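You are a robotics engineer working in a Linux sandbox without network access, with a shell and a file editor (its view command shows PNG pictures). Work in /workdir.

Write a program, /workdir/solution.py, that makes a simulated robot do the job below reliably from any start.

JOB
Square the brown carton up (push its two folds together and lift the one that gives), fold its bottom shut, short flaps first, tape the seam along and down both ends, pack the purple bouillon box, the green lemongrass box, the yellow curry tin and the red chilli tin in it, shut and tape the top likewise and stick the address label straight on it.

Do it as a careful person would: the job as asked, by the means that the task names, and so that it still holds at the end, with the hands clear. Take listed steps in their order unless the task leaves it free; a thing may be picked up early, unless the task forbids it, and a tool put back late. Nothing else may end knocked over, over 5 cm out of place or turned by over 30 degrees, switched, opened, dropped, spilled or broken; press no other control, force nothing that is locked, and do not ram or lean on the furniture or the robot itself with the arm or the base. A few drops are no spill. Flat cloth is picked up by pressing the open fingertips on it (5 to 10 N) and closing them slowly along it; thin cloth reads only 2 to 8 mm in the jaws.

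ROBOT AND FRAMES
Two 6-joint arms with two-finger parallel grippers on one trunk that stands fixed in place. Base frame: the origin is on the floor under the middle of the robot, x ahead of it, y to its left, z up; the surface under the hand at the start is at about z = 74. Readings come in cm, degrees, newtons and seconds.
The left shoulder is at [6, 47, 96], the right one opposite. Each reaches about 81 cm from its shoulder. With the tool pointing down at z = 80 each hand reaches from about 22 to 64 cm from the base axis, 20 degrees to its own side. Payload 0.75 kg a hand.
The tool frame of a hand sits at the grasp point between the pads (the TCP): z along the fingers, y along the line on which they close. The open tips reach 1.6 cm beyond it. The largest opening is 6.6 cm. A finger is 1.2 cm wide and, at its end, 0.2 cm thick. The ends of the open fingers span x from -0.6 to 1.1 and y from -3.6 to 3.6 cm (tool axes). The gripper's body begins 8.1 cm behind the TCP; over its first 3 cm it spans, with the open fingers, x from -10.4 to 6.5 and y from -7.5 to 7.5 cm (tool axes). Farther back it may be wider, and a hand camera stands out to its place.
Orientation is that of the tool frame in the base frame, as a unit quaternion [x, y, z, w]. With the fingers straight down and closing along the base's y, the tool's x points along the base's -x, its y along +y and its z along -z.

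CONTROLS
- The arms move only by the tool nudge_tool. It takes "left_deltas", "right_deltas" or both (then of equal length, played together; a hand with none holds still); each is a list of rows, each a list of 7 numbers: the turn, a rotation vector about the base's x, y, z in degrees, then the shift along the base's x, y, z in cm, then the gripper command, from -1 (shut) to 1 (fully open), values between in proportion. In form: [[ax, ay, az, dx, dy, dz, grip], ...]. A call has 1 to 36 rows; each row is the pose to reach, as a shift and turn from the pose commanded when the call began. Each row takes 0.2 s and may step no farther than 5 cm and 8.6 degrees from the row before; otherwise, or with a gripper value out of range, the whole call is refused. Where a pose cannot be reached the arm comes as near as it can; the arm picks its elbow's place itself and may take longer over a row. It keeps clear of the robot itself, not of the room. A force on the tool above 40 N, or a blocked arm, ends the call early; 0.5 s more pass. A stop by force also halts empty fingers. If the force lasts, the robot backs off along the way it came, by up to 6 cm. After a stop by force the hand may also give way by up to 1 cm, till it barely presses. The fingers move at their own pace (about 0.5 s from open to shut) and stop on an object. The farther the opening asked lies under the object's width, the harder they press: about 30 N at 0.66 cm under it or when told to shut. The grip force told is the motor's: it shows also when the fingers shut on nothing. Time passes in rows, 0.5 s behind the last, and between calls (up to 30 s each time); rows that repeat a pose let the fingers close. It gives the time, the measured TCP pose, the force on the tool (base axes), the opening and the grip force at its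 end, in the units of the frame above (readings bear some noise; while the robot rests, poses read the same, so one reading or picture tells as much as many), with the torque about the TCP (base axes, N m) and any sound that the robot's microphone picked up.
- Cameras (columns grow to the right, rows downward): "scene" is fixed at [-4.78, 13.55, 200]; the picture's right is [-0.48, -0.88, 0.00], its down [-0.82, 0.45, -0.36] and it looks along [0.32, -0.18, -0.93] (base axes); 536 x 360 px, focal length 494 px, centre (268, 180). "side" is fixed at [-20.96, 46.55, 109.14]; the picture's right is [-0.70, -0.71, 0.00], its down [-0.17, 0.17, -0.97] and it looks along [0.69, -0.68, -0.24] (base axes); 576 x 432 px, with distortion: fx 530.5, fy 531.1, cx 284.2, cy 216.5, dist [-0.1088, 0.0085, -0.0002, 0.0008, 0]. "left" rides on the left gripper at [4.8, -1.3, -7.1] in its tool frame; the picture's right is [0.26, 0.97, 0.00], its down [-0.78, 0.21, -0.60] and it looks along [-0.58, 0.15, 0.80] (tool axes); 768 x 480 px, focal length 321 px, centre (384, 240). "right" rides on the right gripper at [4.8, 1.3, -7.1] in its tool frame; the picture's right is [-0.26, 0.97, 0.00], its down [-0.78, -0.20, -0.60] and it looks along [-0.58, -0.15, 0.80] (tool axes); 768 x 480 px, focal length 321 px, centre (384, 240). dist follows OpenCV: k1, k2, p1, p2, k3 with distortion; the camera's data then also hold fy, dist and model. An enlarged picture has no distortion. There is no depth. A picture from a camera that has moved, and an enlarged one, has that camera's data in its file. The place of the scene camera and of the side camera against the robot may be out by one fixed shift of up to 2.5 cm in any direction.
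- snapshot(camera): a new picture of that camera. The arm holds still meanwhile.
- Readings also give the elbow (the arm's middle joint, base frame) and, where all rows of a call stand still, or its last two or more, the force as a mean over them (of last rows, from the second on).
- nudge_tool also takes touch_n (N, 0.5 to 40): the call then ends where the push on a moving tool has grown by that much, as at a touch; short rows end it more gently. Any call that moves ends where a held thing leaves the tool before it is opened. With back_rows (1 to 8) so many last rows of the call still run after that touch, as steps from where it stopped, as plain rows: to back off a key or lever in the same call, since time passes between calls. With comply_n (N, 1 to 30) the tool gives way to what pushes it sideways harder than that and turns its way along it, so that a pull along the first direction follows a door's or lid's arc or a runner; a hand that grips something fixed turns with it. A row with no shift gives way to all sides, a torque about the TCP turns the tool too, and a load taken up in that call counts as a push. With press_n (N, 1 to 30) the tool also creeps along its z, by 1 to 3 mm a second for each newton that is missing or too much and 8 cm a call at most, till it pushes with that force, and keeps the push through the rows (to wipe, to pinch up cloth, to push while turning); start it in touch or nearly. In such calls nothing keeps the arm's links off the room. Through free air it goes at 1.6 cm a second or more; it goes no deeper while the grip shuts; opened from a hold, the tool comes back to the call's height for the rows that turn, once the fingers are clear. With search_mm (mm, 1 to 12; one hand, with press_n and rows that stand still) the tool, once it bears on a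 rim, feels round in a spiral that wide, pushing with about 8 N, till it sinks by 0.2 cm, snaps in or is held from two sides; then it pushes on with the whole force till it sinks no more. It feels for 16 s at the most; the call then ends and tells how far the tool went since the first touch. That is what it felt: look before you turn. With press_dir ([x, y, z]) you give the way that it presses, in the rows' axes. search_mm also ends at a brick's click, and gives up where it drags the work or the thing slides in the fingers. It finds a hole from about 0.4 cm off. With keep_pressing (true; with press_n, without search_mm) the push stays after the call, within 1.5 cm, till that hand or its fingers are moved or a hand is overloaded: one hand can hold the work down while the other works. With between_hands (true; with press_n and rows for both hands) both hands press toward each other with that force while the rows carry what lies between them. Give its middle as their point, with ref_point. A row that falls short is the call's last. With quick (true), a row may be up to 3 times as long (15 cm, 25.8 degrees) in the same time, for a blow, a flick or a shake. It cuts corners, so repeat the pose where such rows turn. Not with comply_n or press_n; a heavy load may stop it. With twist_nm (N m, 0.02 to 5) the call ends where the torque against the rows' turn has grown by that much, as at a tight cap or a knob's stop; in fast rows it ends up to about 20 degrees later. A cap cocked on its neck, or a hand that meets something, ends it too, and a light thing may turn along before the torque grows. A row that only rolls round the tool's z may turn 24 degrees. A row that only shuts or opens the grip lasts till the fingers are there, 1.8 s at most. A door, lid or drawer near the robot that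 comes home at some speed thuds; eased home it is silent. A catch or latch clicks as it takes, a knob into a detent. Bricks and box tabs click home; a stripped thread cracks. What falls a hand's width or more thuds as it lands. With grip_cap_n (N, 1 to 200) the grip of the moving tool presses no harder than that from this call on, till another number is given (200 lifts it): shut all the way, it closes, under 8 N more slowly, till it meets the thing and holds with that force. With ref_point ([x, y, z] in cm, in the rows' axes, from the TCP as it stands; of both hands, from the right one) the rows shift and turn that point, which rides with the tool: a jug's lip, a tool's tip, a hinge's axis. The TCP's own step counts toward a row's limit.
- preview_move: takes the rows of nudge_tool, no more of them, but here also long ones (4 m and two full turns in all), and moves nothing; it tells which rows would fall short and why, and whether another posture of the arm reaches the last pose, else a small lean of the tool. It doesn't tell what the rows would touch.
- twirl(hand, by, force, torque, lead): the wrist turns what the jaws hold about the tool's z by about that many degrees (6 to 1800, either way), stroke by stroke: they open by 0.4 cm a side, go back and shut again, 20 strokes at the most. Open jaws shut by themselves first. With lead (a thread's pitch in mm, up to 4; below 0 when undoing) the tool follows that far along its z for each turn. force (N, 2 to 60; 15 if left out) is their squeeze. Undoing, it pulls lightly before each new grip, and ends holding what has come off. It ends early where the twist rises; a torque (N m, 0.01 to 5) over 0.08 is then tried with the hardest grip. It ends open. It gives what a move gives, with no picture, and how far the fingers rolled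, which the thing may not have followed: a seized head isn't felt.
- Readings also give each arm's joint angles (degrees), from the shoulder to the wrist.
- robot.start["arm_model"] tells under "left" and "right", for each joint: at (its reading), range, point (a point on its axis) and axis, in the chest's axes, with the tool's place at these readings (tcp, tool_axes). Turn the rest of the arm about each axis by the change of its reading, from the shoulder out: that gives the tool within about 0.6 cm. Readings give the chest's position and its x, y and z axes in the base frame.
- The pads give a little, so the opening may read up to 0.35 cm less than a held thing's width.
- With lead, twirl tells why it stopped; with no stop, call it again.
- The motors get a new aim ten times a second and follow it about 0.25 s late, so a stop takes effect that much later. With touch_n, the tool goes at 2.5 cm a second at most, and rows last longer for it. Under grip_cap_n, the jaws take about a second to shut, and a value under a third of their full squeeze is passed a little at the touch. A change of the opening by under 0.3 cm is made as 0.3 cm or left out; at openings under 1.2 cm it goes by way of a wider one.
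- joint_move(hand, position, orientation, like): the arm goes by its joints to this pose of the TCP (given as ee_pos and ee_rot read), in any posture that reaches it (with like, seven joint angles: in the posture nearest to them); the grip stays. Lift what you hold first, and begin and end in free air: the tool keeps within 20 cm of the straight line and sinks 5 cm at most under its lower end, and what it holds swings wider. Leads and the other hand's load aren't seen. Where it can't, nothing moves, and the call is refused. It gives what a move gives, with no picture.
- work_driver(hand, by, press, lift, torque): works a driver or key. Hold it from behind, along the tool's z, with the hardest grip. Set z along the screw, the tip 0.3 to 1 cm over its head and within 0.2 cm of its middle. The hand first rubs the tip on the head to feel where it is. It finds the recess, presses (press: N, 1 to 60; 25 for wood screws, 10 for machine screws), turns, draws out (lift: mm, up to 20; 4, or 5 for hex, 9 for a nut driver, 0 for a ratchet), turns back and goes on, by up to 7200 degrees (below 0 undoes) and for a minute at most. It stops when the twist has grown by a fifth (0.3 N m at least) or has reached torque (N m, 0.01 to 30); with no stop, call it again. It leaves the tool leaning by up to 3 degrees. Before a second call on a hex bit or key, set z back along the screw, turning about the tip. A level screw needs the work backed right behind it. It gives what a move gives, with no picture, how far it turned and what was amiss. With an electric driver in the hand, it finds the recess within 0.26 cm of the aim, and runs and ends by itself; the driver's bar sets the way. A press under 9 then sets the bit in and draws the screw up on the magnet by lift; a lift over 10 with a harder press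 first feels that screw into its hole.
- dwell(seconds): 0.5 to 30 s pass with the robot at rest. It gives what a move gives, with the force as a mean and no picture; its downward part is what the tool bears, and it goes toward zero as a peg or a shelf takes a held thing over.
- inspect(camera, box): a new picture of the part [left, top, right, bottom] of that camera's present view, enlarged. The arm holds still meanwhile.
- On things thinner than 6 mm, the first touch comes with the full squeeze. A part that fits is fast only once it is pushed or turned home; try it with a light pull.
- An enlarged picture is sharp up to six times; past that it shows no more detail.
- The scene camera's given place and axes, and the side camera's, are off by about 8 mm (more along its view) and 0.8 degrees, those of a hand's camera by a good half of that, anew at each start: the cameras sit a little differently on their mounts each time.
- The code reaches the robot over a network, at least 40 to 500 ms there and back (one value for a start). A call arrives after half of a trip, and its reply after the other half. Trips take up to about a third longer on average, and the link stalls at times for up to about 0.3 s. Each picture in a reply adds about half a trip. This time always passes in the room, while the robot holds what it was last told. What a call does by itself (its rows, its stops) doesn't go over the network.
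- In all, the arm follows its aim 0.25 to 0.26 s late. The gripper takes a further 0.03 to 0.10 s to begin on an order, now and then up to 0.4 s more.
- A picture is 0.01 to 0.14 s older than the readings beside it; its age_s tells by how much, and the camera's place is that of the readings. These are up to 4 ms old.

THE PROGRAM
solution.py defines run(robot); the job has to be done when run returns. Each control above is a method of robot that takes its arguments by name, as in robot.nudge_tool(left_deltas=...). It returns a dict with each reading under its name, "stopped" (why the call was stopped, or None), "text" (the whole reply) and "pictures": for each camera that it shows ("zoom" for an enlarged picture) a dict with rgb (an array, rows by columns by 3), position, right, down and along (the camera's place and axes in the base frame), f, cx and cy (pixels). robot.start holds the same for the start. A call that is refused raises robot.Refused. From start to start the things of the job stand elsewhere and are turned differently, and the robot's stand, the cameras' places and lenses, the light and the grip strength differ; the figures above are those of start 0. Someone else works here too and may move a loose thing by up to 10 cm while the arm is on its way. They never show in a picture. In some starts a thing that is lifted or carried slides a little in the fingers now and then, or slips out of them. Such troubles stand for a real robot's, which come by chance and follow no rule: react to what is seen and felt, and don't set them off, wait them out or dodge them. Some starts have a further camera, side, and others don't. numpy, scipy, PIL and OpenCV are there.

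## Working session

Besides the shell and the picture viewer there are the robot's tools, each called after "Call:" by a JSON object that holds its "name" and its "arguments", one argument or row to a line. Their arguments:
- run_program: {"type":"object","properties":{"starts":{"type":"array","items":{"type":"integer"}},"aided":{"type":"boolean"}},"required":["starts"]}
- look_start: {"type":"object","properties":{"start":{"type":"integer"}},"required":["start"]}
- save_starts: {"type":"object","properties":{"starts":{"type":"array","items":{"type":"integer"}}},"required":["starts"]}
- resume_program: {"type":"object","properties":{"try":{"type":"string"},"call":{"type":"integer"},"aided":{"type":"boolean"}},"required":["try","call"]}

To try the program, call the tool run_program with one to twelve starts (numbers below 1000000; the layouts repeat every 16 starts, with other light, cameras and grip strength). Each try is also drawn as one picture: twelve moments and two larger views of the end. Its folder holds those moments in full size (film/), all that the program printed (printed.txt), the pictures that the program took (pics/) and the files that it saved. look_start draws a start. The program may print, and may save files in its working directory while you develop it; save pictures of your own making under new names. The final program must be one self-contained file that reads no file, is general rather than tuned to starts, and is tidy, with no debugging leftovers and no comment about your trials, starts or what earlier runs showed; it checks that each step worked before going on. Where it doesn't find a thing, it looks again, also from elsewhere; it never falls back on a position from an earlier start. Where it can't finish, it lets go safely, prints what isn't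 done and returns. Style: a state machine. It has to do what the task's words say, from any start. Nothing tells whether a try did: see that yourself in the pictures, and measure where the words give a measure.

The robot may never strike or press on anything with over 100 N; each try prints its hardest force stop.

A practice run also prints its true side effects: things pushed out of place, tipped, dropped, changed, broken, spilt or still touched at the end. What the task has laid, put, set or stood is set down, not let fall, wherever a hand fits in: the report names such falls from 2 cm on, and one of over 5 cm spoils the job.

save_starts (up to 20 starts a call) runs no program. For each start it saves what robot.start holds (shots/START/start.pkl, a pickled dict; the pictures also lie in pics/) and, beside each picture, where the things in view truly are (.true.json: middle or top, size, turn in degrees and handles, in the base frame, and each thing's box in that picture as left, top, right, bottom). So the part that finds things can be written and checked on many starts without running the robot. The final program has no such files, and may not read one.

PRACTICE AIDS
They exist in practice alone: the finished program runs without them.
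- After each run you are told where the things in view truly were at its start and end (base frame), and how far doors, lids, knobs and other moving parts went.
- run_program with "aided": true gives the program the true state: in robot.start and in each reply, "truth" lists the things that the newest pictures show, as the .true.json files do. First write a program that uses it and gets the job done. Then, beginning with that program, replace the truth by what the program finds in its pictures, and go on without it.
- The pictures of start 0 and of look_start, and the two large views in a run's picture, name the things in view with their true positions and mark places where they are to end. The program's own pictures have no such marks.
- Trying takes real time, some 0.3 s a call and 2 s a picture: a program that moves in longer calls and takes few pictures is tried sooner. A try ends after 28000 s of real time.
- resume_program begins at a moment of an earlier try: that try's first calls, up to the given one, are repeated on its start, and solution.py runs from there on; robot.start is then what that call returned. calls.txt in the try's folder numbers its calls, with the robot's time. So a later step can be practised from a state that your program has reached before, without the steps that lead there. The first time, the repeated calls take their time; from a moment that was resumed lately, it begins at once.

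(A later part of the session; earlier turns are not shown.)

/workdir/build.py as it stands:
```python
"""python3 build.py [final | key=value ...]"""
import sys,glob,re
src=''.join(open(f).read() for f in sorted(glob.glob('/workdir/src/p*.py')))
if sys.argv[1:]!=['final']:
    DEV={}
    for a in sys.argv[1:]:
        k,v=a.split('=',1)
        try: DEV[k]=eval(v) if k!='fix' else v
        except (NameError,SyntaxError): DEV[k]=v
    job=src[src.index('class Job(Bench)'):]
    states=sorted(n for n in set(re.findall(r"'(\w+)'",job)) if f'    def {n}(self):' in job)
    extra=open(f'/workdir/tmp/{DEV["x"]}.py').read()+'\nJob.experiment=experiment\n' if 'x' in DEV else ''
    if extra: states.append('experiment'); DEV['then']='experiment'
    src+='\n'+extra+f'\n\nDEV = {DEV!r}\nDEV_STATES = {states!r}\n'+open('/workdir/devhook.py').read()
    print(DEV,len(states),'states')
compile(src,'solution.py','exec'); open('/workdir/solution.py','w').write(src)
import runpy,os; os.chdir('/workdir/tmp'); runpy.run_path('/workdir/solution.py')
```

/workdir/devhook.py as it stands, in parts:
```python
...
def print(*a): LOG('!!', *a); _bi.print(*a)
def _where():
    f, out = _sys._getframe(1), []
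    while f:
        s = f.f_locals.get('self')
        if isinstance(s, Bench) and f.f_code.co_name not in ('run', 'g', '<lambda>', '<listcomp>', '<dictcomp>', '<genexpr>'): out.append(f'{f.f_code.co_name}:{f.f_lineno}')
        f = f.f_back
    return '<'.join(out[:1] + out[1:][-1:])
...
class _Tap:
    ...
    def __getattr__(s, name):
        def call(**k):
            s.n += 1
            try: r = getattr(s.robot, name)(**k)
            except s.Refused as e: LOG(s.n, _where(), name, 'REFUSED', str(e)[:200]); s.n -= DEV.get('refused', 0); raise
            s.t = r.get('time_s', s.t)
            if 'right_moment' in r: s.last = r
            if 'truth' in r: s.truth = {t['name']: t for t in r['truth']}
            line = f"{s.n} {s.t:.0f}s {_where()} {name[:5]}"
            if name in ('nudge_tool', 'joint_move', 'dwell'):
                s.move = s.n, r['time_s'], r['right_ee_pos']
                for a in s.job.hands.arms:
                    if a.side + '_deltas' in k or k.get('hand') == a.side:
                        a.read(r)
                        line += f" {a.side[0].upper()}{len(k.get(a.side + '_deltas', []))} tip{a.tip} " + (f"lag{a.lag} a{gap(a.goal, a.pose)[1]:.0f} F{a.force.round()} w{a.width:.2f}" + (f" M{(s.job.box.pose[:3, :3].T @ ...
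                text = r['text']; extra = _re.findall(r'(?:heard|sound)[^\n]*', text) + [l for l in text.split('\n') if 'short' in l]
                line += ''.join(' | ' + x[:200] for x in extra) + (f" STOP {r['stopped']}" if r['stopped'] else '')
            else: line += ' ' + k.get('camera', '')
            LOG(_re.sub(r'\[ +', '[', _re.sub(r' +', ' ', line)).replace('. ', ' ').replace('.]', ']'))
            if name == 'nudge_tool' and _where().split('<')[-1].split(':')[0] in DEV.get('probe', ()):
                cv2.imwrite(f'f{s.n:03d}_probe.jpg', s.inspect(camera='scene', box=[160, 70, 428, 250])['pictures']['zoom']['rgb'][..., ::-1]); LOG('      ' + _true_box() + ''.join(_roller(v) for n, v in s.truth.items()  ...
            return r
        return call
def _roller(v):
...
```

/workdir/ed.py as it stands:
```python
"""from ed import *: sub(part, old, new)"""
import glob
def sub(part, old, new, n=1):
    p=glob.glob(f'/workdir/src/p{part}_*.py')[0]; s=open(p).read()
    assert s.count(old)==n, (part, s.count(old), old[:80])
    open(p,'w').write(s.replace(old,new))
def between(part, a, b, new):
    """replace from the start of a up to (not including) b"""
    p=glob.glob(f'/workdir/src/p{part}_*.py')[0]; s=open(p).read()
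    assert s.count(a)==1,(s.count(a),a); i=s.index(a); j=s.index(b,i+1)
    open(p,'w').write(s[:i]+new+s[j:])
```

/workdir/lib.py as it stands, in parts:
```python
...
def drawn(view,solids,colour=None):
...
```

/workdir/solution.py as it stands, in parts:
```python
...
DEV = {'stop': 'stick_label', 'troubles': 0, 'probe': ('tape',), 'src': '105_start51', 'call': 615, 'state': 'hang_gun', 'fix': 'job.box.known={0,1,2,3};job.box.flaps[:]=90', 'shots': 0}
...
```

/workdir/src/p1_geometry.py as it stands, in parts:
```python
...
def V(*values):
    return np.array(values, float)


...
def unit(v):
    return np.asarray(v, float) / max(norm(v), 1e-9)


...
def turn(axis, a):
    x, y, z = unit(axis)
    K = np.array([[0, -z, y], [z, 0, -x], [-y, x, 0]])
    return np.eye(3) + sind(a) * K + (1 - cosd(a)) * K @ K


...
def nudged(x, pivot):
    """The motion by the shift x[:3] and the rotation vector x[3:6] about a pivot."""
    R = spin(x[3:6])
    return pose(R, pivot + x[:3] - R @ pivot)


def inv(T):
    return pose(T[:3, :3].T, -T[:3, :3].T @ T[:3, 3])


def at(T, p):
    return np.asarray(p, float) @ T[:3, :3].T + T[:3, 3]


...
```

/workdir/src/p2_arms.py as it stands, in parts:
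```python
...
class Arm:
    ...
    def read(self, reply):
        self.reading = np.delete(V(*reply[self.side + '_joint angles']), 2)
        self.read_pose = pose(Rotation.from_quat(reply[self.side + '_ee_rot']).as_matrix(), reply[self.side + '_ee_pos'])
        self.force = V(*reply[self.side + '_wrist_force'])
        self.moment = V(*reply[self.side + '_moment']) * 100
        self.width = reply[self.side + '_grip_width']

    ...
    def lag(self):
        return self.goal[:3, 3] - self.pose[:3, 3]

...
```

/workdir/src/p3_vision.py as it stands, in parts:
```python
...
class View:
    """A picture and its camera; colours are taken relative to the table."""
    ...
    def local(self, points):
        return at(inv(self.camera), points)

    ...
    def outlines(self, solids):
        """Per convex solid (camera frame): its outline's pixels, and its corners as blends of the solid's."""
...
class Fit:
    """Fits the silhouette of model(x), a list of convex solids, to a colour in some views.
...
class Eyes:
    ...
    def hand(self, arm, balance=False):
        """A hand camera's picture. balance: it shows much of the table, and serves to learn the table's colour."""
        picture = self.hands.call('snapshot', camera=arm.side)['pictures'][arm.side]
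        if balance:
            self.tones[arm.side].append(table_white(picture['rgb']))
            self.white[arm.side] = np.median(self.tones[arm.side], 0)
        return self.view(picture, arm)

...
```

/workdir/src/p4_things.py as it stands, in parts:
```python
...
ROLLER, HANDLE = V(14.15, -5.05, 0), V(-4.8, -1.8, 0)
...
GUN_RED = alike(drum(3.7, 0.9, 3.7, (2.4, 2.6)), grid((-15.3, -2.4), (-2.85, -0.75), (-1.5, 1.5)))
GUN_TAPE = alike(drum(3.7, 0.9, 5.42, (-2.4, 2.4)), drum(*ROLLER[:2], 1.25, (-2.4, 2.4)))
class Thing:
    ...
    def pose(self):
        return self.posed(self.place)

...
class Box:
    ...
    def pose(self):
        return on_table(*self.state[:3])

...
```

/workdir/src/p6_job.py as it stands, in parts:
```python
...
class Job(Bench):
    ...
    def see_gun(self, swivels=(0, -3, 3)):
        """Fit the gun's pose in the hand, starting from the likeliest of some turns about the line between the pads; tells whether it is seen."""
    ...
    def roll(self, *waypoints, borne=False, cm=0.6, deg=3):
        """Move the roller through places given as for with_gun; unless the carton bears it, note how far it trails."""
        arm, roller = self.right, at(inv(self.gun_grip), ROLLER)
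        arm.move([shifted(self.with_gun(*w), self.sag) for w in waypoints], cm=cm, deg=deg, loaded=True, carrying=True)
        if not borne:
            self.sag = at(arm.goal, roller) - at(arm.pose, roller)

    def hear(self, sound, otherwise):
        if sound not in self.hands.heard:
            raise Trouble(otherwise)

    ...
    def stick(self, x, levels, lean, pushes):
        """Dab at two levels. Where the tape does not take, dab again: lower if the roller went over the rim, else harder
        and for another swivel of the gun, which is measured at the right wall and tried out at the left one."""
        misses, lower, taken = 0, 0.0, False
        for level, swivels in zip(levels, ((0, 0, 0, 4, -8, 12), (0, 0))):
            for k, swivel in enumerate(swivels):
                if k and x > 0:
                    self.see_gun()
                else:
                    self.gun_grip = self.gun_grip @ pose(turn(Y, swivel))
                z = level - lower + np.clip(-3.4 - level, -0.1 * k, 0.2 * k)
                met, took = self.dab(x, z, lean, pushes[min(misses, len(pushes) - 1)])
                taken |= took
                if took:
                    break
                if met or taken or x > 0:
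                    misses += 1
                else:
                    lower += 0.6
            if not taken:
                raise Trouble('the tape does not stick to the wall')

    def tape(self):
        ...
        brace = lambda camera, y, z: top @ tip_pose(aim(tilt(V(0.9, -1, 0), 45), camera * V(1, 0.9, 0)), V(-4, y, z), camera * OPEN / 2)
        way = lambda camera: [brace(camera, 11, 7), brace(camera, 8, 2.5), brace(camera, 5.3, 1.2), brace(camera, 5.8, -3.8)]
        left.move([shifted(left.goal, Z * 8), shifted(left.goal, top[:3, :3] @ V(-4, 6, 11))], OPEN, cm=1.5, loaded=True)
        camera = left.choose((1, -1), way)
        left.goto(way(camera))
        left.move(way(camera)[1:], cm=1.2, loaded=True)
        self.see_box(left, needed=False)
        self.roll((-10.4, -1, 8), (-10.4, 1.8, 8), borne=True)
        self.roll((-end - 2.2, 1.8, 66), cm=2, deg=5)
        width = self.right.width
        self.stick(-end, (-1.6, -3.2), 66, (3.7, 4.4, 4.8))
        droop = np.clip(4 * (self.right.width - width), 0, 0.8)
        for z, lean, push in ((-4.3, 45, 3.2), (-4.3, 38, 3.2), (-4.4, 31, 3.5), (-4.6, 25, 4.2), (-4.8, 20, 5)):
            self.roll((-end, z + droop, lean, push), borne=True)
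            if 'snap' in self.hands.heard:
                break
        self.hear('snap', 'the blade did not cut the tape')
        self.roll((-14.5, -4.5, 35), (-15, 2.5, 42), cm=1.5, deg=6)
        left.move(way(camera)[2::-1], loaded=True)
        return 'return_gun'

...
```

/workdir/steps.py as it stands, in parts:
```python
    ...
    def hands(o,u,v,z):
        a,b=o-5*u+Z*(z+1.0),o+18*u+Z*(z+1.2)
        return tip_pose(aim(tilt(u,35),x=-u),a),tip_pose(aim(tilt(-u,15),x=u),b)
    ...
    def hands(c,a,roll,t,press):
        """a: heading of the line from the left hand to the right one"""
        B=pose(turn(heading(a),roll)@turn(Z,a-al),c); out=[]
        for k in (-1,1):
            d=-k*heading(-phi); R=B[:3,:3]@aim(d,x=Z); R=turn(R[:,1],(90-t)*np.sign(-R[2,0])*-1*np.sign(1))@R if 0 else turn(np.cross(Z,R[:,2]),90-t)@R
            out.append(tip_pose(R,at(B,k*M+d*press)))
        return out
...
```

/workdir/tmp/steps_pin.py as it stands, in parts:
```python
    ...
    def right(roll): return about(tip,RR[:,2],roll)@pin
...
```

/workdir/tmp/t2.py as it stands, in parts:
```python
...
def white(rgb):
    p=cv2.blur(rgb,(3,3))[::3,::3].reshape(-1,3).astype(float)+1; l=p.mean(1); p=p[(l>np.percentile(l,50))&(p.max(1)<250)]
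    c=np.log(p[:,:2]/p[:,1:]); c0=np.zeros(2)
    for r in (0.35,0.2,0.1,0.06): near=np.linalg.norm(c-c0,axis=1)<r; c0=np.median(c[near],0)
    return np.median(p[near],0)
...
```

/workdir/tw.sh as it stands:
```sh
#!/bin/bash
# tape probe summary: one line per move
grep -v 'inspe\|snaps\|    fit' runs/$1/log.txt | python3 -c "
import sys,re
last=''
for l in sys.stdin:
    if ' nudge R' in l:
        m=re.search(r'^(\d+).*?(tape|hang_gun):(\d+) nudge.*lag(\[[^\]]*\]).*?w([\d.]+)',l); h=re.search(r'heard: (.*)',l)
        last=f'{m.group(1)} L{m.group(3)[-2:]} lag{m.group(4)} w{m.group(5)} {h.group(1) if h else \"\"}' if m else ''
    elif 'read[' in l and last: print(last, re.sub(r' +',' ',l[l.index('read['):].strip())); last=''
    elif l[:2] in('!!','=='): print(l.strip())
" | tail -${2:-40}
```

```bash
cd /workdir && ./tw.sh 122_start51 60 | sed -n 9,19p; ./tw.sh 121_start51 60 | sed -n 11,16p; grep -A1 '^66[13] \|^659 ' runs/122_start51/log.txt | grep nudge | cut -c1-150;  grep '^66[13] \|^659 ' runs/121_start51/log.txt | cut -c1-150
```

```text
636 L74 lag[0.3 0.2 0.9] w2.19  read[14.4 0.1 -4.2] G20.4 true[14. 0.5 -4.1] lean -5 read -7
638 L74 lag[0.3 0.3 0.9] w2.19  read[14.6 0.1 -1.6] G21.3 true[14. 0.5 -1.4] lean -5 read -7
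640 L74 lag[-0.5 1.5 0.6] w2.27 rip read[11.2 0.2 -1.1] G20.9 true[12. 0.9 -1.4] lean -4 read -9
642 L74 lag[0.2 0.2 1 ] w2.19  read[14.5 0. -1.8] G20.9 true[14. 0.6 -1.8] lean -5 read -7
644 L75 lag[0.3 -0.1 0.5] w2.19  read[9.6 0.3 2.7] G20.5 true[9. 0.9 2.6] lean 6 read 4
650 L78 lag[-0.2 0.4 -1.5] w2.19 rip, rip, rip read[2.1 0.8 1. ] G21.0 true[1.1 0.3 0.9] lean 5 read 5
659 L88 lag[0.3 0.3 -0.2] w2.19 rip, rip, rip, rip read[-10.2 -0.1 2.5] G21.7 true[-10.6 -1.1 2.5] lean 9 read 7
661 L89 lag[0.3 0.1 1.1] w2.19  read[-14.3 0. 1.3] G20.9 true[-14.9 -2.2 0.6] lean 67 read 66
663 L91 lag[0.1 0.2 1 ] w2.19  read[-14.1 -0.2 -0.8] G20.9 true[-14.6 -2.4 -1.3] lean 68 read 67
665 L91 lag[1.2 -0.2 0.9] w2.24  read[-11.7 0.6 -0.7] G21.0 true[-12.8 -2.5 -2. ] lean 66 read 68
667 L91 lag[0.4 0 1 ] w2.24  read[-14.8 0.2 -1.1] G20.6 true[-16.1 -2.7 -2.5] lean 64 read 67
640 L74 lag[-0.5 1.5 0.6] w2.24 rip read[11.3 0.3 -1.2] G20.9 true[11.9 0.8 -1.4] lean -4 read -9
642 L74 lag[0.2 0.1 1 ] w2.19  read[14.4 0.1 -1.7] G20.9 true[13.9 0.5 -1.7] lean -5 read -7
644 L75 lag[0.3 -0 0.6] w2.19  read[9.6 0.2 2.7] G20.5 true[9.2 0.7 2.5] lean 6 read 4
650 L78 lag[-0.1 0.4 -1.4] w2.19 rip, rip, rip, rip read[1.8 0.9 1. ] G21.0 true[0.9 0.4 0.9] lean 5 read 5
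659 L88 lag[0.3 0.3 -0.1] w2.19 rip, rip, rip, rip read[-10.2 0.1 2.4] G20.9 true[-11. -0.8 2.5] lean 8 read 7
661 L89 lag[0.3 0 1.2] w2.19  read[-14.5 0.1 1.1] G20.9 true[-15. -0.8 0.6] lean 59 read 58
659 1265s roll:1730<tape:1788 nudge R26 tip[36.2 -7.3 106.4] lag[0.3 0.3 -0.2] a1 F[-1 -2 -8] w2.19 M[28 11 5] | heard: rip, rip, rip, rip
661 1270s roll:1730<tape:1789 nudge R13 tip[21.3 6.8 95.9] lag[0.3 0.1 1.1] a1 F[2 -12 -3] w2.19 M[-0 54 16]
663 1272s roll:1730<tape:1791 nudge R3 tip[21.3 6.7 93.5] lag[0.1 0.2 1 ] a1 F[1 -5 -2] w2.19 M[7 28 -9]
659 1265s roll:1730<tape:1788 nudge R27 tip[36.3 -7.1 106.3] lag[0.3 0.3 -0.1] a1 F[-1 -2 -8] w2.19 M[29 17 5] | heard: rip, rip, rip, rip
661 1269s roll:1730<tape:1789 nudge R12 tip[22.4 6 98 ] lag[0.3 0 1.2] a2 F[1 -12 -4] w2.19 M[-1 54 17]
663 1272s roll:1730<tape:1791 nudge R3 tip[22.4 5.7 95.9] lag[0.2 0.2 1.1] a1 F[-0 0 -1] w2.19 M[-9 34 -24]
```

```bash
cd /workdir && python3 - <<'EOF'
s=open('/workdir/devhook.py').read()
s=s.replace('''            return r
        return call''','''                if DEV.get('gunpics') and 'right_deltas' in k and 'red tape gun' in s.truth:
                    j, tr = s.job, dict(s.truth); v = j.eyes.hand(j.right)
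                    _pk.dump(dict(png=cv2.imencode('.png', v.rgb)[1], f=v.f, centre=v.centre, camera=v.camera, white=j.eyes.white['right'], tool=j.right.pose, grip=j.gun_grip, B=_tap.B, box=j.box.pose @ pose(p=Z * j.box.top), gun=tr['red tape gun'], w=j.right.width, where=_where()), open(f'gun_{s.n:03d}.pkl', 'wb'))
            return r
        return call''')
open('/workdir/devhook.py','w').write(s)
EOF
python3 build.py stop=return_gun troubles=0 "probe=('tape',)" src=105_start51 call=615 state=hang_gun "fix=job.box.known={0,1,2,3};job.box.flaps[:]=90" shots=0 gunpics=1
```

```text
{'stop': 'return_gun', 'troubles': 0, 'probe': ('tape',), 'src': '105_start51', 'call': 615, 'state': 'hang_gun', 'fix': 'job.box.known={0,1,2,3};job.box.flaps[:]=90', 'shots': 0, 'gunpics': 1} 19 states
```

Call:
{"name": "resume_program", "arguments": {
  "try": "105_start51",
  "call": 615,
  "aided": true
}}

```text
start 51: the program ran to its end; ended at 1340 s after 112 calls; force stops 1, the hardest at 40 N; side effects: kit carton front top is still touched; kit gun is still touched; picture: runs/123_start51/film.png
truly, at the start (base frame, cm): brown carton middle [37.2, -6.6, 74.2], turned -88.0 degrees; purple bouillon box middle [46.4, 21.8, 75.6], turned 165.0 degrees; brown carton inside top [32.7, -6.7, 81.8], turned -88.0 degrees; green lemongrass box middle [31.7, 21.8, 75.7], turned -159.0 degrees; yellow curry tin middle [35.4, 10.9, 75.9], turned 41.0 degrees; red chilli tin middle [56.0, -1.8, 75.8], turned 156.0 degrees; address label middle [58.0, 18.8, 81.5], turned -80.0 degrees; blue toothpick holder middle [26.2, 38.5, 76.9], turned -90.0 degrees; black pepper shaker middle [33.4, 41.5, 76.8], turned -90.0 degrees; brown carton left bottom flap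 middle [28.6, -3.3, 74.8], turned to 0.0 degrees (shut 90.0, open 0.0); brown carton front bottom flap middle [28.3, -6.8, 74.2], turned to 0.0 degrees (shut 90.0, open 0.0); brown carton back bottom flap middle [28.8, -21.8, 75.1], turned to 0.0 degrees (shut 90.0, open 0.0); label feeder middle [60.5, 19.2, 77.7], turned -80.0 degrees; brown carton left wall middle [37.1, -3.0, 74.8], turned to 2.0 degrees (shut 90.0, open 0.0); brown carton back wall middle [37.7, -21.5, 75.1], turned to 178.0 degrees (shut 90.0, open 0.0); small sherry glass middle [26.2, 45.5, 76.8], turned -90.0 degrees
truly, at the end (base frame, cm): brown carton middle [48.2, -9.2, 79.2], turned -40.0 degrees; address label middle [58.0, 18.8, 81.5], turned -80.0 degrees; brown carton front top flap middle [45.7, -12.1, 84.3], turned to 90.3 degrees (shut 90.0, open 0.0); brown carton left top flap middle [37.9, -10.4, 83.8], turned to 91.0 degrees (shut 90.0, open 0.0); red tape gun middle [25.3, -1.4, 88.4], turned -70.0 degrees; brown carton left wall middle [34.9, -8.0, 79.2], turned to 87.5 degrees (shut 90.0, open 0.0); brown carton front bottom flap middle [45.7, -12.1, 74.2], turned to 90.0 degrees (shut 90.0, open 0.0); brown carton left bottom flap middle [37.9, -10.4, 74.5], turned to 89.7 degrees (shut 90.0, open 0.0); brown carton back top flap middle [41.2, -18.4, 84.3], turned to 90.2 degrees (shut 90.0, open 0.0); brown carton right top flap middle [48.9, -20.2, 83.7], turned to 92.9 degrees (shut 90.0, open 0.0); label feeder middle [60.5, 19.2, 77.7], turned -80.0 degrees; leaflet middle [73.8, -19.8, 87.3], turned -97.0 degrees; blue toothpick holder middle [26.2, 38.5, 76.9], turned -90.0 degrees; black pepper shaker middle [33.4, 41.5, 76.8], turned -90.0 degrees; small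 sherry glass middle [26.2, 45.5, 76.8], turned -90.0 degrees
truly, parts that move: brown carton left bottom flap turns from 90 (shut) to 0 (open) degrees: 0 at the start, 0 to 89.7 on the way, 89.7 at the end; brown carton front bottom flap turns from 90 (shut) to 0 (open) degrees: 0 at the start, 0 to 90 on the way, 90 at the end; brown carton back bottom flap turns from 90 (shut) to 0 (open) degrees: 0 at the start, 0 to 90 on the way, 90 at the end; brown carton left wall turns from 90 (shut) to 0 (open) degrees: 2 at the start, 2 to 87.5 on the way, 87.5 at the end; brown carton back wall turns from 90 (shut) to 0 (open) degrees: 178 at the start, 92.5 to 178 on the way, 92.5 at the end; brown carton left top flap turns from 90 (shut) to 0 (open) degrees: 90.7 at the start, 90.7 to 91.2 on the way, 91 at the end; brown carton front top flap turns from 90 (shut) to 0 (open) degrees: 90.4 at the start, 90.3 to 90.4 on the way, 90.3 at the end; brown carton back top flap turns from 90 (shut) to 0 (open) degrees: 90.4 at the start, 90.2 to 90.4 on the way, 90.2 at the end
tape stopped in row 2 (right hand): the force on the tool passed its limit at 40 N (the readings are from after the stop); the commanded pose is now the measured one
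```

```bash
cd /workdir && python3 build.py stop=return_gun troubles=0 "probe=('tape',)" src=116_start68 call=232 state=tape shots=0 gunpics=1
```

```text
{'stop': 'return_gun', 'troubles': 0, 'probe': ('tape',), 'src': '116_start68', 'call': 232, 'state': 'tape', 'shots': 0, 'gunpics': 1} 19 states
```

Call:
{"name": "resume_program", "arguments": {
  "try": "116_start68",
  "call": 232,
  "aided": true
}}

```text
start 68: the program ran to its end; ended at 377 s after 73 calls; force stops 0; side effects: kit gun is still touched; picture: runs/124_start68/film.png
truly, at the start (base frame, cm): brown carton middle [38.2, -7.2, 74.2], turned -80.0 degrees; purple bouillon box middle [37.1, 15.9, 75.6], turned -93.0 degrees; brown carton inside top [33.8, -8.0, 81.8], turned -80.0 degrees; green lemongrass box middle [35.2, 26.6, 75.7], turned -9.0 degrees; yellow curry tin middle [47.3, 11.6, 75.9], turned 154.0 degrees; red chilli tin middle [47.1, 21.9, 75.8], turned 43.0 degrees; address label middle [57.5, 16.6, 81.5], turned -80.0 degrees; brown carton left wall middle [37.5, -3.8, 74.8], turned to 2.0 degrees (shut 90.0, open 0.0); brown carton left bottom flap middle [29.2, -5.3, 74.8], turned to 0.0 degrees (shut 90.0, open 0.0); brown carton front bottom flap middle [29.4, -8.8, 74.2], turned to 0.0 degrees (shut 90.0, open 0.0); blue toothpick holder middle [31.2, 38.5, 76.9], turned -90.0 degrees; brown carton left top flap middle [45.9, -2.3, 74.8], turned to 0.0 degrees (shut 90.0, open 0.0); brown carton back bottom flap middle [32.1, -23.6, 75.1], turned to 0.0 degrees (shut 90.0, open 0.0); label feeder middle [60.1, 17.0, 77.7], turned -80.0 degrees; brown carton front top flap middle [46.9, -5.7, 74.2], turned to 0.0 degrees (shut 90.0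, open 0.0); black pepper shaker middle [38.4, 41.5, 76.8], turned -90.0 degrees
truly, at the end (base frame, cm): brown carton middle [36.4, -19.9, 86.6], turned -40.0 degrees; purple bouillon box middle [37.1, 15.9, 75.6], turned -93.0 degrees; brown carton inside top [41.3, -14.0, 91.1], turned -40.0 degrees; green lemongrass box middle [35.2, 26.6, 75.7], turned -9.0 degrees; yellow curry tin middle [47.3, 11.6, 75.9], turned 154.0 degrees; red chilli tin middle [47.1, 21.9, 75.8], turned 43.0 degrees; address label middle [57.5, 16.6, 81.5], turned -80.0 degrees; red tape gun middle [25.1, -0.8, 108.0], turned -45.0 degrees; brown carton back bottom flap middle [44.3, -11.5, 91.7], turned to 90.5 degrees (shut 90.0, open 0.0); brown carton back wall middle [46.7, -8.5, 86.6], turned to 92.6 degrees (shut 90.0, open 0.0); brown carton left bottom flap middle [35.8, -9.6, 91.2], turned to 91.4 degrees (shut 90.0, open 0.0); brown carton left wall middle [33.0, -7.1, 86.6], turned to 87.4 degrees (shut 90.0, open 0.0); brown carton front bottom flap middle [38.9, -17.0, 91.7], turned to 90.3 degrees (shut 90.0, open 0.0); brown carton right bottom flap middle [47.4, -18.8, 91.0], turned to 95.6 degrees (shut 90.0, open 0.0); brown carton back top flap middle [46.7, -8.6, 77.8], turned to 1.7 degrees (shut 90.0, open 0.0); brown carton left top flap middle [33.0, -7.1, 78.2], turned to -0.0 degrees (shut 90.0, open 0.0)
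truly, parts that move: brown carton left wall turns from 90 (shut) to 0 (open) degrees: 2 at the start, 2 to 87.4 on the way, 87.4 at the end; brown carton left bottom flap turns from 90 (shut) to 0 (open) degrees: 0 at the start, 0 to 91.4 on the way, 91.4 at the end; brown carton front bottom flap turns from 90 (shut) to 0 (open) degrees: 0 at the start, 0 to 90.4 on the way, 90.3 at the end; brown carton left top flap turns from 90 (shut) to 0 (open) degrees: 0 at the start, 0 to 0 on the way, -0 at the end; brown carton back bottom flap turns from 90 (shut) to 0 (open) degrees: 0 at the start, 0 to 90.5 on the way, 90.5 at the end; brown carton front top flap turns from 90 (shut) to 0 (open) degrees: 0 at the start, 0 to 0 on the way, 0 at the end; brown carton back wall turns from 90 (shut) to 0 (open) degrees: 92.6 at the start, 92.6 to 92.6 on the way, 92.6 at the end; brown carton right bottom flap turns from 90 (shut) to 0 (open) degrees: 95.6 at the start, 95.6 to 95.6 on the way, 95.6 at the end
```

```bash
cd /workdir && cat > tmp/gp.py <<'EOF'
from lib import *
def load(f):
    d=pickle.load(open(f,'rb')); rgb=cv2.imdecode(d['png'],1); C=d['camera']
    d['view']=View(dict(rgb=rgb,f=d['f'],cx=d['centre'][0]+.5,cy=d['centre'][1]+.5,right=C[:3,0],down=C[:3,1],along=C[:3,2],position=C[:3,3]),d['white'])
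    v=d['gun']; c,h=at(inv(d['B']),v['centre']),at(inv(d['B']),v['handles'][0]); dd=unit(c-h); n=unit(np.cross(dd,np.cross(-Y,dd)))
    x=turn(n,-np.degrees(np.arctan2(1.8,9.35)))@dd
    d['true']=at(inv(d['box'])@d['B'],c+x*ROLLER[0]+np.cross(n,x)*ROLLER[1])
    return d
if __name__=='__main__':
    ims=[]
    for run in ('123_start51','124_start68'):
        fs=sorted(glob.glob(f'runs/{run}/gun_*.pkl')); print(len(fs))
        for f in (fs[0],fs[10],fs[15]):
            d=load(f); im=drawn(d['view'],at(d['tool']@inv(d['grip']),GUN_TAPE),'tape')
            for uv,W in d['view'].outlines(d['view'].local(at(d['tool']@inv(d['grip']),GUN_RED))).values(): cv2.polylines(im,[np.round(uv).astype(np.int32)],True,(255,0,255),1)
            ims.append(cv2.resize(im,(576,360),interpolation=cv2.INTER_AREA))
    cv2.imwrite('tmp/m.png',np.vstack([np.hstack(ims[:3]),np.hstack(ims[3:])]))
EOF
PYTHONPATH=.:$PYTHONPATH python3 tmp/gp.py; ./tw.sh 124_start68 14
```

```text
31
20
254 L75 lag[-0.1 0.1 1.2] w2.19  read[ 9.7 -0.1 2.1] G32.3 true[10.2 0.1 2. ] lean 7 read 4
261 L78 lag[-0.2 0.6 -0.9] w2.17 rip, rip, rip, rip read[1.9 0.6 1. ] G32.2 true[1.1 0.1 1.1] lean 6 read 5
271 L88 lag[-0.1 0.1 0.8] w2.17 rip, rip, rip read[-10.3 0.2 2.1] G32.3 true[-10.7 -0.3 2.2] lean 8 read 8
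274 L89 lag[0.3 -0 1.1] w2.17  read[-14.8 0.2 1.9] G31.9 true[-15.1 -0.4 1.3] lean 66 read 66
277 L91 lag[0.3 0 1 ] w2.17  read[-14.3 0. -0.7] G32.4 true[-14.6 -0.6 -1.3] lean 66 read 67
280 L91 lag[1.5 -0.4 1.6] w2.19 rip read[-11.7 0.3 -1.3] G32.6 true[-12.7 -0.6 -2.5] lean 66 read 68
283 L91 lag[0.3 -0.1 0.9] w2.19  read[-14.6 0.1 -1.1] G33.1 true[-15.6 -0.6 -2.1] lean 64 read 67
286 L91 lag[0.3 0.1 0.9] w2.19  read[-14.3 -0. -2.5] G32.8 true[-15.3 -0.7 -3.5] lean 65 read 67
289 L91 lag[1.2 -0.2 1.8] w2.19 rip read[-11.5 0.3 -3.3] G32.9 true[-12.7 -0.6 -4.6] lean 65 read 68
292 L91 lag[0.2 0 0.9] w2.19  read[-14.6 0.1 -3. ] G32.6 true[-15.9 -0.8 -4.2] lean 63 read 66
295 L94 lag[1.1 -0.4 1.2] w2.19  read[-11.2 0.3 -3.7] G33.6 true[-12.9 -0.8 -4.6] lean 45 read 48
298 L94 lag[1.1 -0.4 1.1] w2.19 snap read[-11.3 0.4 -3.8] G32.4 true[-13. -0.7 -4.5] lean 38 read 41
301 L98 lag[0.2 -0.1 1 ] w2.19  read[-15. 0. 2.5] G32.5 true[-16.7 -1. 1.8] lean 39 read 42
== return_gun at call 304 t 377 cpu 3
```

View /workdir/tmp/m.png

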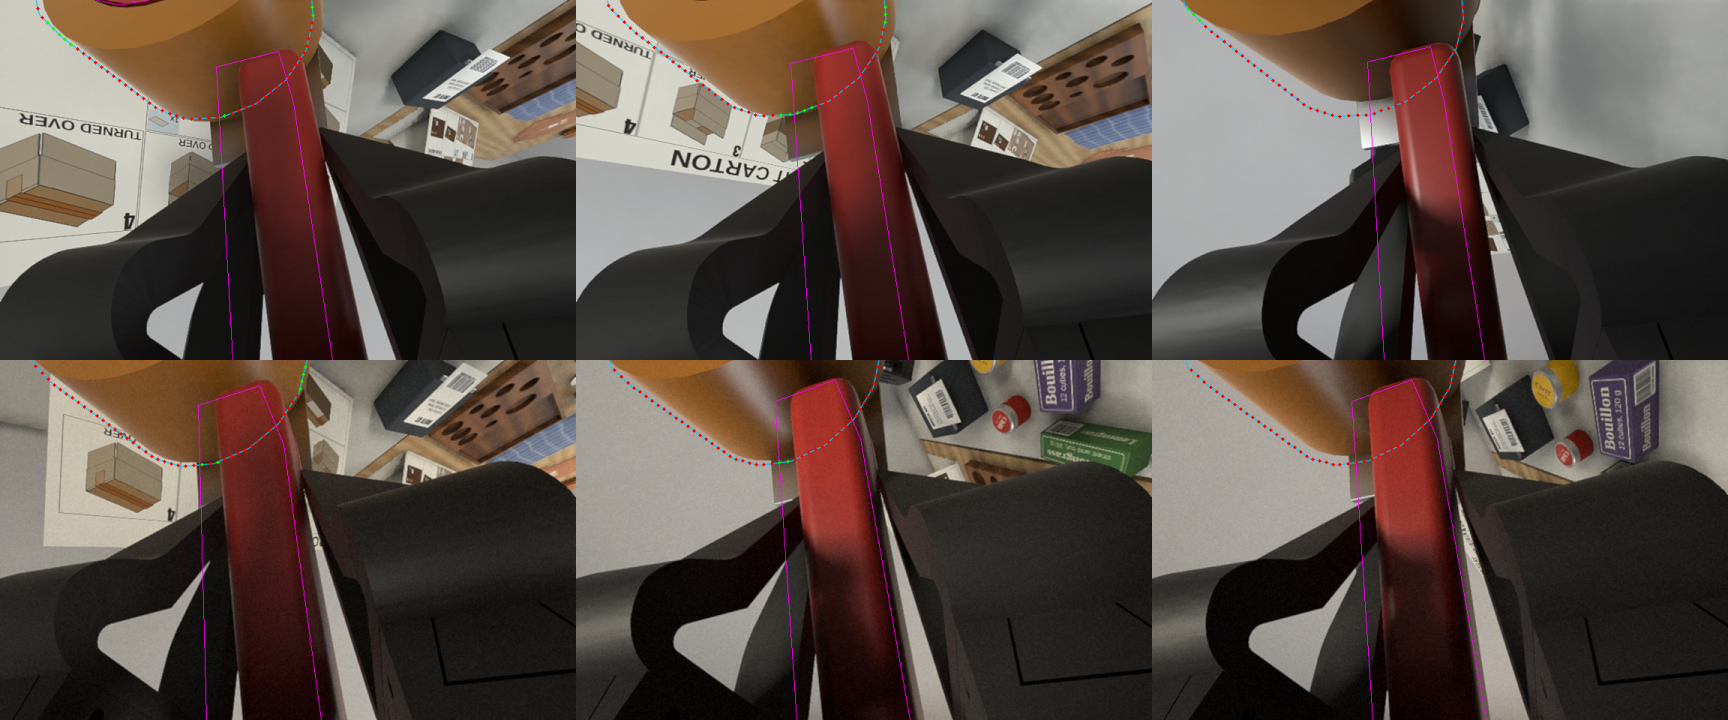

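```bash
cd /workdir && grep STOP runs/123_start51/log.txt | cut -c1-140; ./tw.sh 123_start51 8; cat > tmp/gp2.py <<'EOF'
from lib import *
from tmp.gp import load
for run in ('123_start51','124_start68'):
    fs=sorted(glob.glob(f'runs/{run}/gun_*.pkl')); ds=[load(f) for f in fs]
    k0=[i for i,d in enumerate(ds) if d['true'][0]<11][0]
    G0=inv(ds[k0+1]['grip']); base=None; x=np.zeros(2)
    for f,d in list(zip(fs,ds))[k0:]:
        moved=lambda x: pose(turn(Y,x[0]))@G0@nudged(V(0,0,0,0,0,x[1]),HANDLE)
        model=lambda x: at(d['tool']@moved(x),GUN_TAPE[:1])
        fit=Fit([d['view']],'tape',model,x,(6,6),16); x=fit.x
        true=at(G0.__class__ is None and 0 or inv(G0)@inv(d['tool'])@d['box'],d['true'])-ROLLER
        if base is None: base=x.copy(); tb=true
        pred=at(inv(G0)@moved(x-base),ROLLER)-ROLLER
        print(f[-7:-4],f"w{d['w']:.2f} sh{fit.share:.2f} n{fit.count} x{x-base} sd{np.sqrt(np.diag(fit.cov))} pred{pred} true{true-tb}")
    print(base,tb)
EOF
PYTHONPATH=.:$PYTHONPATH python3 tmp/gp2.py
```

```text
725 1338s roll:1730<tape:1791 nudge R2 tip[24.6 3.9 88.6] lag[0.2 0.5 4 ] a2 F[-1 -1 -3] w2.38 M[17 12 -13] STOP stopped in row 2 (right han
707 L91 lag[0.2 0.2 0.9] w2.35  read[-10. 0.3 -0.7] G21.4 true[-12.5 -4.9 -2.8] lean 63 read 69
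710 L91 lag[0.3 0.1 0.9] w2.35  read[-14.5 -0. -1.3] G21.3 true[-17.1 -5.3 -3.3] lean 61 read 67
713 L91 lag[0.2 0.2 1 ] w2.35  read[-14.3 -0.5 -2.1] G21.1 true[-16.4 -3.1 -4.5] lean 61 read 67
716 L91 lag[0.6 0.1 1 ] w2.38  read[-10.4 0.7 -1.4] G21.4 true[-12.5 -2.4 -3.9] lean 63 read 69
719 L91 lag[0.5 0.1 1 ] w2.38  read[-14.8 0.3 -2.2] G20.6 true[-17.1 -2.6 -4.6] lean 60 read 67
722 L91 lag[0.3 -0 0.9] w2.38  read[-14.8 0.5 -2.8] G20.4 true[-17.9 -6.2 -4.7] lean 60 read 67
725 L91 lag[0.2 0.5 4 ] w2.38  read[-9.2 -0.4 -4.4] G21.2 true[-12.6 -7.2 -6.5] lean 65 read 71
!! tape stopped in row 2 (right hand): the force on the tool passed its limit at 40 N (the readings are from after the stop); the commanded pose is now the measured one
656 w2.19 sh0.35 n17 x[0. 0.] sd[1.11 0.6 ] pred[ 0.  0. -0.] true[0. 0. 0.]
663 w2.19 sh0.26 n12 x[ 1.69 -1.16] sd[1.25 0.7 ] pred[-0.09 -0.36  0.59] true[-0.17 -0.63  1.13]
673 w2.19 sh0.27 n13 x[1.72 1.27] sd[1.17 0.68] pred[0.04 0.45 0.61] true[-0.15 -0.16  1.46]
676 w2.19 sh0.16 n8 x[4.34 0.88] sd[4.99 1.91] pred[-0.05  0.36  1.53] true[-0.4  -0.32  3.05]
679 w2.19 sh0.17 n8 x[ 7.36 -0.65] sd[4.22 1.63] pred[-0.26 -0.1   2.58] true[-0.41 -0.41  3.03]
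682 w2.21 sh0.15 n7 x[ 2.76 -3.78] sd[3.21 1.6 ] pred[-0.3  -1.2   0.96] true[-0.6  -1.03  3.8 ]
685 w2.21 sh0.13 n6 x[ 1.46 -5.11] sd[4.26 1.88] pred[-0.38 -1.65  0.5 ] true[-0.63 -1.02  3.87]
688 w2.21 sh0.17 n8 x[-0.37 -4.31] sd[2.94 1.59] pred[-0.3  -1.42 -0.13] true[-0.55 -1.1   3.67]
691 w2.30 sh0.13 n6 x[ 0.11 -5.57] sd[4.26 1.88] pred[-0.41 -1.82  0.04] true[-0.9  -1.82  4.09]
694 w2.30 sh0.15 n7 x[ 0.83 -5.6 ] sd[4.23 1.83] pred[-0.42 -1.82  0.29] true[-0.9  -1.89  4.08]
697 w2.30 sh0.17 n8 x[-0.66 -5.65] sd[2.8 1.5] pred[-0.41 -1.86 -0.23] true[-0.89 -1.97  4.04]
700 w2.35 sh0.13 n6 x[-0.56 -6.92] sd[4.12 1.9 ] pred[-0.53 -2.27 -0.19] true[-1.12 -2.33  4.53]
703 w2.35 sh0.13 n6 x[-0.19 -7.47] sd[4.01 1.84] pred[-0.58 -2.44 -0.07] true[-1.12 -2.37  4.54]
706 w2.35 sh0.13 n6 x[ 0.02 -7.45] sd[4.13 1.87] pred[-0.58 -2.43  0.01] true[-1.13 -2.47  4.41]
709 w2.35 sh0.13 n6 x[ 2.27 -8.03] sd[3.39 1.59] pred[-0.67 -2.58  0.77] true[-1.17 -2.54  4.51]
712 w2.35 sh0.16 n7 x[ 2.96 -8.87] sd[3.25 1.55] pred[-0.77 -2.84  1.  ] true[-1.26 -2.5   4.58]
715 w2.35 sh0.16 n7 x[ 2.98 -9.13] sd[2.86 1.58] pred[-0.8  -2.92  1.01] true[-1.21 -2.58  4.46]
718 w2.38 sh0.18 n8 x[ 4.14 -9.37] sd[3.05 1.61] pred[-0.85 -2.98  1.39] true[-1.39 -2.66  5.07]
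721 w2.38 sh0.12 n5 x[ 3.9  -9.07] sd[4.44 1.72] pred[-0.82 -2.89  1.32] true[-1.4  -2.73  4.9 ]
724 w2.38 sh0.14 n6 x[  4.33 -10.48] sd[2.91 1.67] pred[-0.98 -3.33  1.45] true[-1.36 -2.6   4.79]
727 w2.38 sh0.16 n7 x[  3.61 -10.24] sd[2.97 1.63] pred[-0.94 -3.26  1.21] true[-1.45 -2.84  4.93]
[-3.17 -0.3 ] [ 0.01 -0.38 -0.6 ]
256 w2.19 sh0.30 n14 x[0. 0.] sd[1.22 0.56] pred[ 0.  0. -0.] true[0. 0. 0.]
263 w2.17 sh0.37 n17 x[ 0.01 -0.27] sd[1.17 0.48] pred[-0.02 -0.09  0.  ] true[-0.1  -0.23  0.69]
273 w2.17 sh0.25 n10 x[ 0.32 -0.71] sd[1.31 0.66] pred[-0.05 -0.24  0.11] true[-0.05 -0.3   0.58]
276 w2.17 sh0.50 n22 x[ 0.81 -0.35] sd[1.15 0.39] pred[-0.03 -0.13  0.29] true[ 0.02 -0.51  0.64]
279 w2.17 sh0.60 n25 x[ 0.92 -1.02] sd[1.07 0.39] pred[-0.08 -0.35  0.32] true[-0.04 -0.52  0.66]
282 w2.19 sh0.60 n24 x[ 0.77 -2.32] sd[1.23 0.39] pred[-0.16 -0.78  0.27] true[-0.15 -1.22  0.98]
285 w2.19 sh0.52 n22 x[ 0.61 -2.39] sd[1.06 0.43] pred[-0.16 -0.8   0.21] true[-0.11 -1.07  0.89]
288 w2.19 sh0.49 n21 x[ 0.75 -2.54] sd[1.12 0.42] pred[-0.18 -0.85  0.26] true[-0.08 -1.07  0.85]
291 w2.19 sh0.48 n20 x[ 1.27 -2.65] sd[1.17 0.42] pred[-0.19 -0.9   0.44] true[-0.18 -1.35  0.9 ]
294 w2.19 sh0.45 n20 x[ 0.79 -2.43] sd[1.16 0.41] pred[-0.17 -0.81  0.28] true[-0.26 -1.41  0.99]
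297 w2.19 sh0.34 n14 x[ 1.54 -2.99] sd[1.1  0.54] pred[-0.23 -1.01  0.54] true[-0.24 -1.36  1.03]
300 w2.19 sh0.31 n12 x[ 1.36 -3.  ] sd[1.11 0.61] pred[-0.22 -1.01  0.47] true[-0.24 -1.33  1.06]
303 w2.19 sh0.46 n19 x[ 1.33 -2.89] sd[1.08 0.43] pred[-0.21 -0.97  0.46] true[-0.23 -1.29  1.13]
[-1.84 -4.8 ] [-0.01 -0.06 -0.4 ]
```

```bash
cd /workdir && python3 - <<'EOF'
from ed import *
sub(6,"self.roll((-end - 2.2, 1.8, 66), cm=2, deg=5)","self.roll((-end - 2.2, 1.8, 58), cm=2, deg=5)")
between(6,"        width = self.right.width\n        self.stick(-end","        self.hear('snap'",'''        width = self.right.width
        self.stick(-end, (-1.6, -3.2), 58, (3.8, 4.4, 4.8))
        x, z = -end, -4.3 + np.clip(4 * (self.right.width - width), 0, 0.8)
        for lean in (45, 38, 34, 31, 29, 27, 23):
            self.roll((x, z, lean, 3.2), borne=True)
            if 'snap' in self.hands.heard:
                break
            x += np.clip(1.2 - self.right.lag @ self.box.pose[:3, 0], 0, 0.5)
''')
between(6,"        misses, lower, taken = 0, 0.0, False","                z = level - lower",'''        misses, lower, taken = 0, 0.0, False
        for level, swivels in zip(levels, ((-1.5, 0, -3, -3, 9), (0, 0))):
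            for k, swivel in enumerate(swivels):
                if x < 0:
                    self.gun_grip = self.gun_grip @ pose(turn(Y, swivel))
                elif k:
                    self.see_gun()
''')
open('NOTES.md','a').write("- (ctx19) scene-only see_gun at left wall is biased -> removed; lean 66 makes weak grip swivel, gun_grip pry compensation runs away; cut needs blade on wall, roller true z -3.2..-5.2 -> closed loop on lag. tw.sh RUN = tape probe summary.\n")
EOF
python3 build.py stop=stick_label troubles=0 "probe=('tape',)" src=105_start51 call=615 state=hang_gun "fix=job.box.known={0,1,2,3};job.box.flaps[:]=90" shots=0
```

```text
{'stop': 'stick_label', 'troubles': 0, 'probe': ('tape',), 'src': '105_start51', 'call': 615, 'state': 'hang_gun', 'fix': 'job.box.known={0,1,2,3};job.box.flaps[:]=90', 'shots': 0} 19 states
```

Call:
{"name": "resume_program", "arguments": {
  "try": "105_start51",
  "call": 615,
  "aided": true
}}

```text
start 51: the program ran to its end; ended at 1360 s after 96 calls; force stops 0; side effects: none; picture: runs/125_start51/film.png
truly, at the start (base frame, cm): brown carton middle [37.2, -6.6, 74.2], turned -88.0 degrees; purple bouillon box middle [46.4, 21.8, 75.6], turned 165.0 degrees; brown carton inside top [32.7, -6.7, 81.8], turned -88.0 degrees; green lemongrass box middle [31.7, 21.8, 75.7], turned -159.0 degrees; yellow curry tin middle [35.4, 10.9, 75.9], turned 41.0 degrees; red chilli tin middle [56.0, -1.8, 75.8], turned 156.0 degrees; address label middle [58.0, 18.8, 81.5], turned -80.0 degrees; blue toothpick holder middle [26.2, 38.5, 76.9], turned -90.0 degrees; black pepper shaker middle [33.4, 41.5, 76.8], turned -90.0 degrees; brown carton left bottom flap middle [28.6, -3.3, 74.8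], turned to 0.0 degrees (shut 90.0, open 0.0); brown carton front bottom flap middle [28.3, -6.8, 74.2], turned to 0.0 degrees (shut 90.0, open 0.0); brown carton back bottom flap middle [28.8, -21.8, 75.1], turned to 0.0 degrees (shut 90.0, open 0.0); label feeder middle [60.5, 19.2, 77.7], turned -80.0 degrees; brown carton left wall middle [37.1, -3.0, 74.8], turned to 2.0 degrees (shut 90.0, open 0.0); brown carton back wall middle [37.7, -21.5, 75.1], turned to 178.0 degrees (shut 90.0, open 0.0); small sherry glass middle [26.2, 45.5, 76.8], turned -90.0 degrees
truly, at the end (base frame, cm): brown carton middle [47.6, -8.9, 79.2], turned -43.0 degrees; address label middle [58.0, 18.8, 81.5], turned -80.0 degrees; wooden leg middle [36.1, -69.4, 78.0], turned -90.0 degrees; wooden leg middle [36.1, -63.8, 78.0], turned -90.0 degrees; wooden leg middle [36.1, -75.0, 78.0], turned -90.0 degrees; wooden leg middle [36.1, -58.2, 78.0], turned -90.0 degrees; green dip pot middle [26.2, 62.2, 75.8], turned -90.0 degrees; thumb nut middle [29.1, -67.5, 74.6], turned -90.0 degrees; thumb nut middle [29.1, -61.9, 74.6], turned -90.0 degrees; snuffer lid middle [27.1, -75.4, 75.1], turned -90.0 degrees; broth cup lid middle [33.4, 58.0, 75.4], turned -90.0 degrees; thumb nut middle [35.6, -80.7, 74.6], turned -90.0 degrees; thumb nut middle [29.1, -56.3, 74.6], turned -90.0 degrees; yellow dip pot middle [26.2, 53.5, 75.8], turned -90.0 degrees; brass flame cover middle [28.1, -83.8, 74.9], turned -90.0 degrees; white salt shaker middle [33.4, 49.0, 76.8], turned -90.0 degrees
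truly, parts that move: brown carton left bottom flap turns from 90 (shut) to 0 (open) degrees: 0 at the start, 0 to 89.7 on the way, 89.7 at the end; brown carton front bottom flap turns from 90 (shut) to 0 (open) degrees: 0 at the start, 0 to 90 on the way, 90 at the end; brown carton back bottom flap turns from 90 (shut) to 0 (open) degrees: 0 at the start, 0 to 90 on the way, 90 at the end; brown carton left wall turns from 90 (shut) to 0 (open) degrees: 2 at the start, 2 to 87.5 on the way, 87.5 at the end; brown carton back wall turns from 90 (shut) to 0 (open) degrees: 178 at the start, 92.5 to 178 on the way, 92.5 at the end; brown carton left top flap turns from 90 (shut) to 0 (open) degrees: 90.7 at the start, 90.3 to 90.7 on the way, 90.3 at the end; brown carton front top flap turns from 90 (shut) to 0 (open) degrees: 90.4 at the start, 90.3 to 90.4 on the way, 90.3 at the end; brown carton back top flap turns from 90 (shut) to 0 (open) degrees: 90.4 at the start, 90.3 to 90.4 on the way, 90.3 at the end
```

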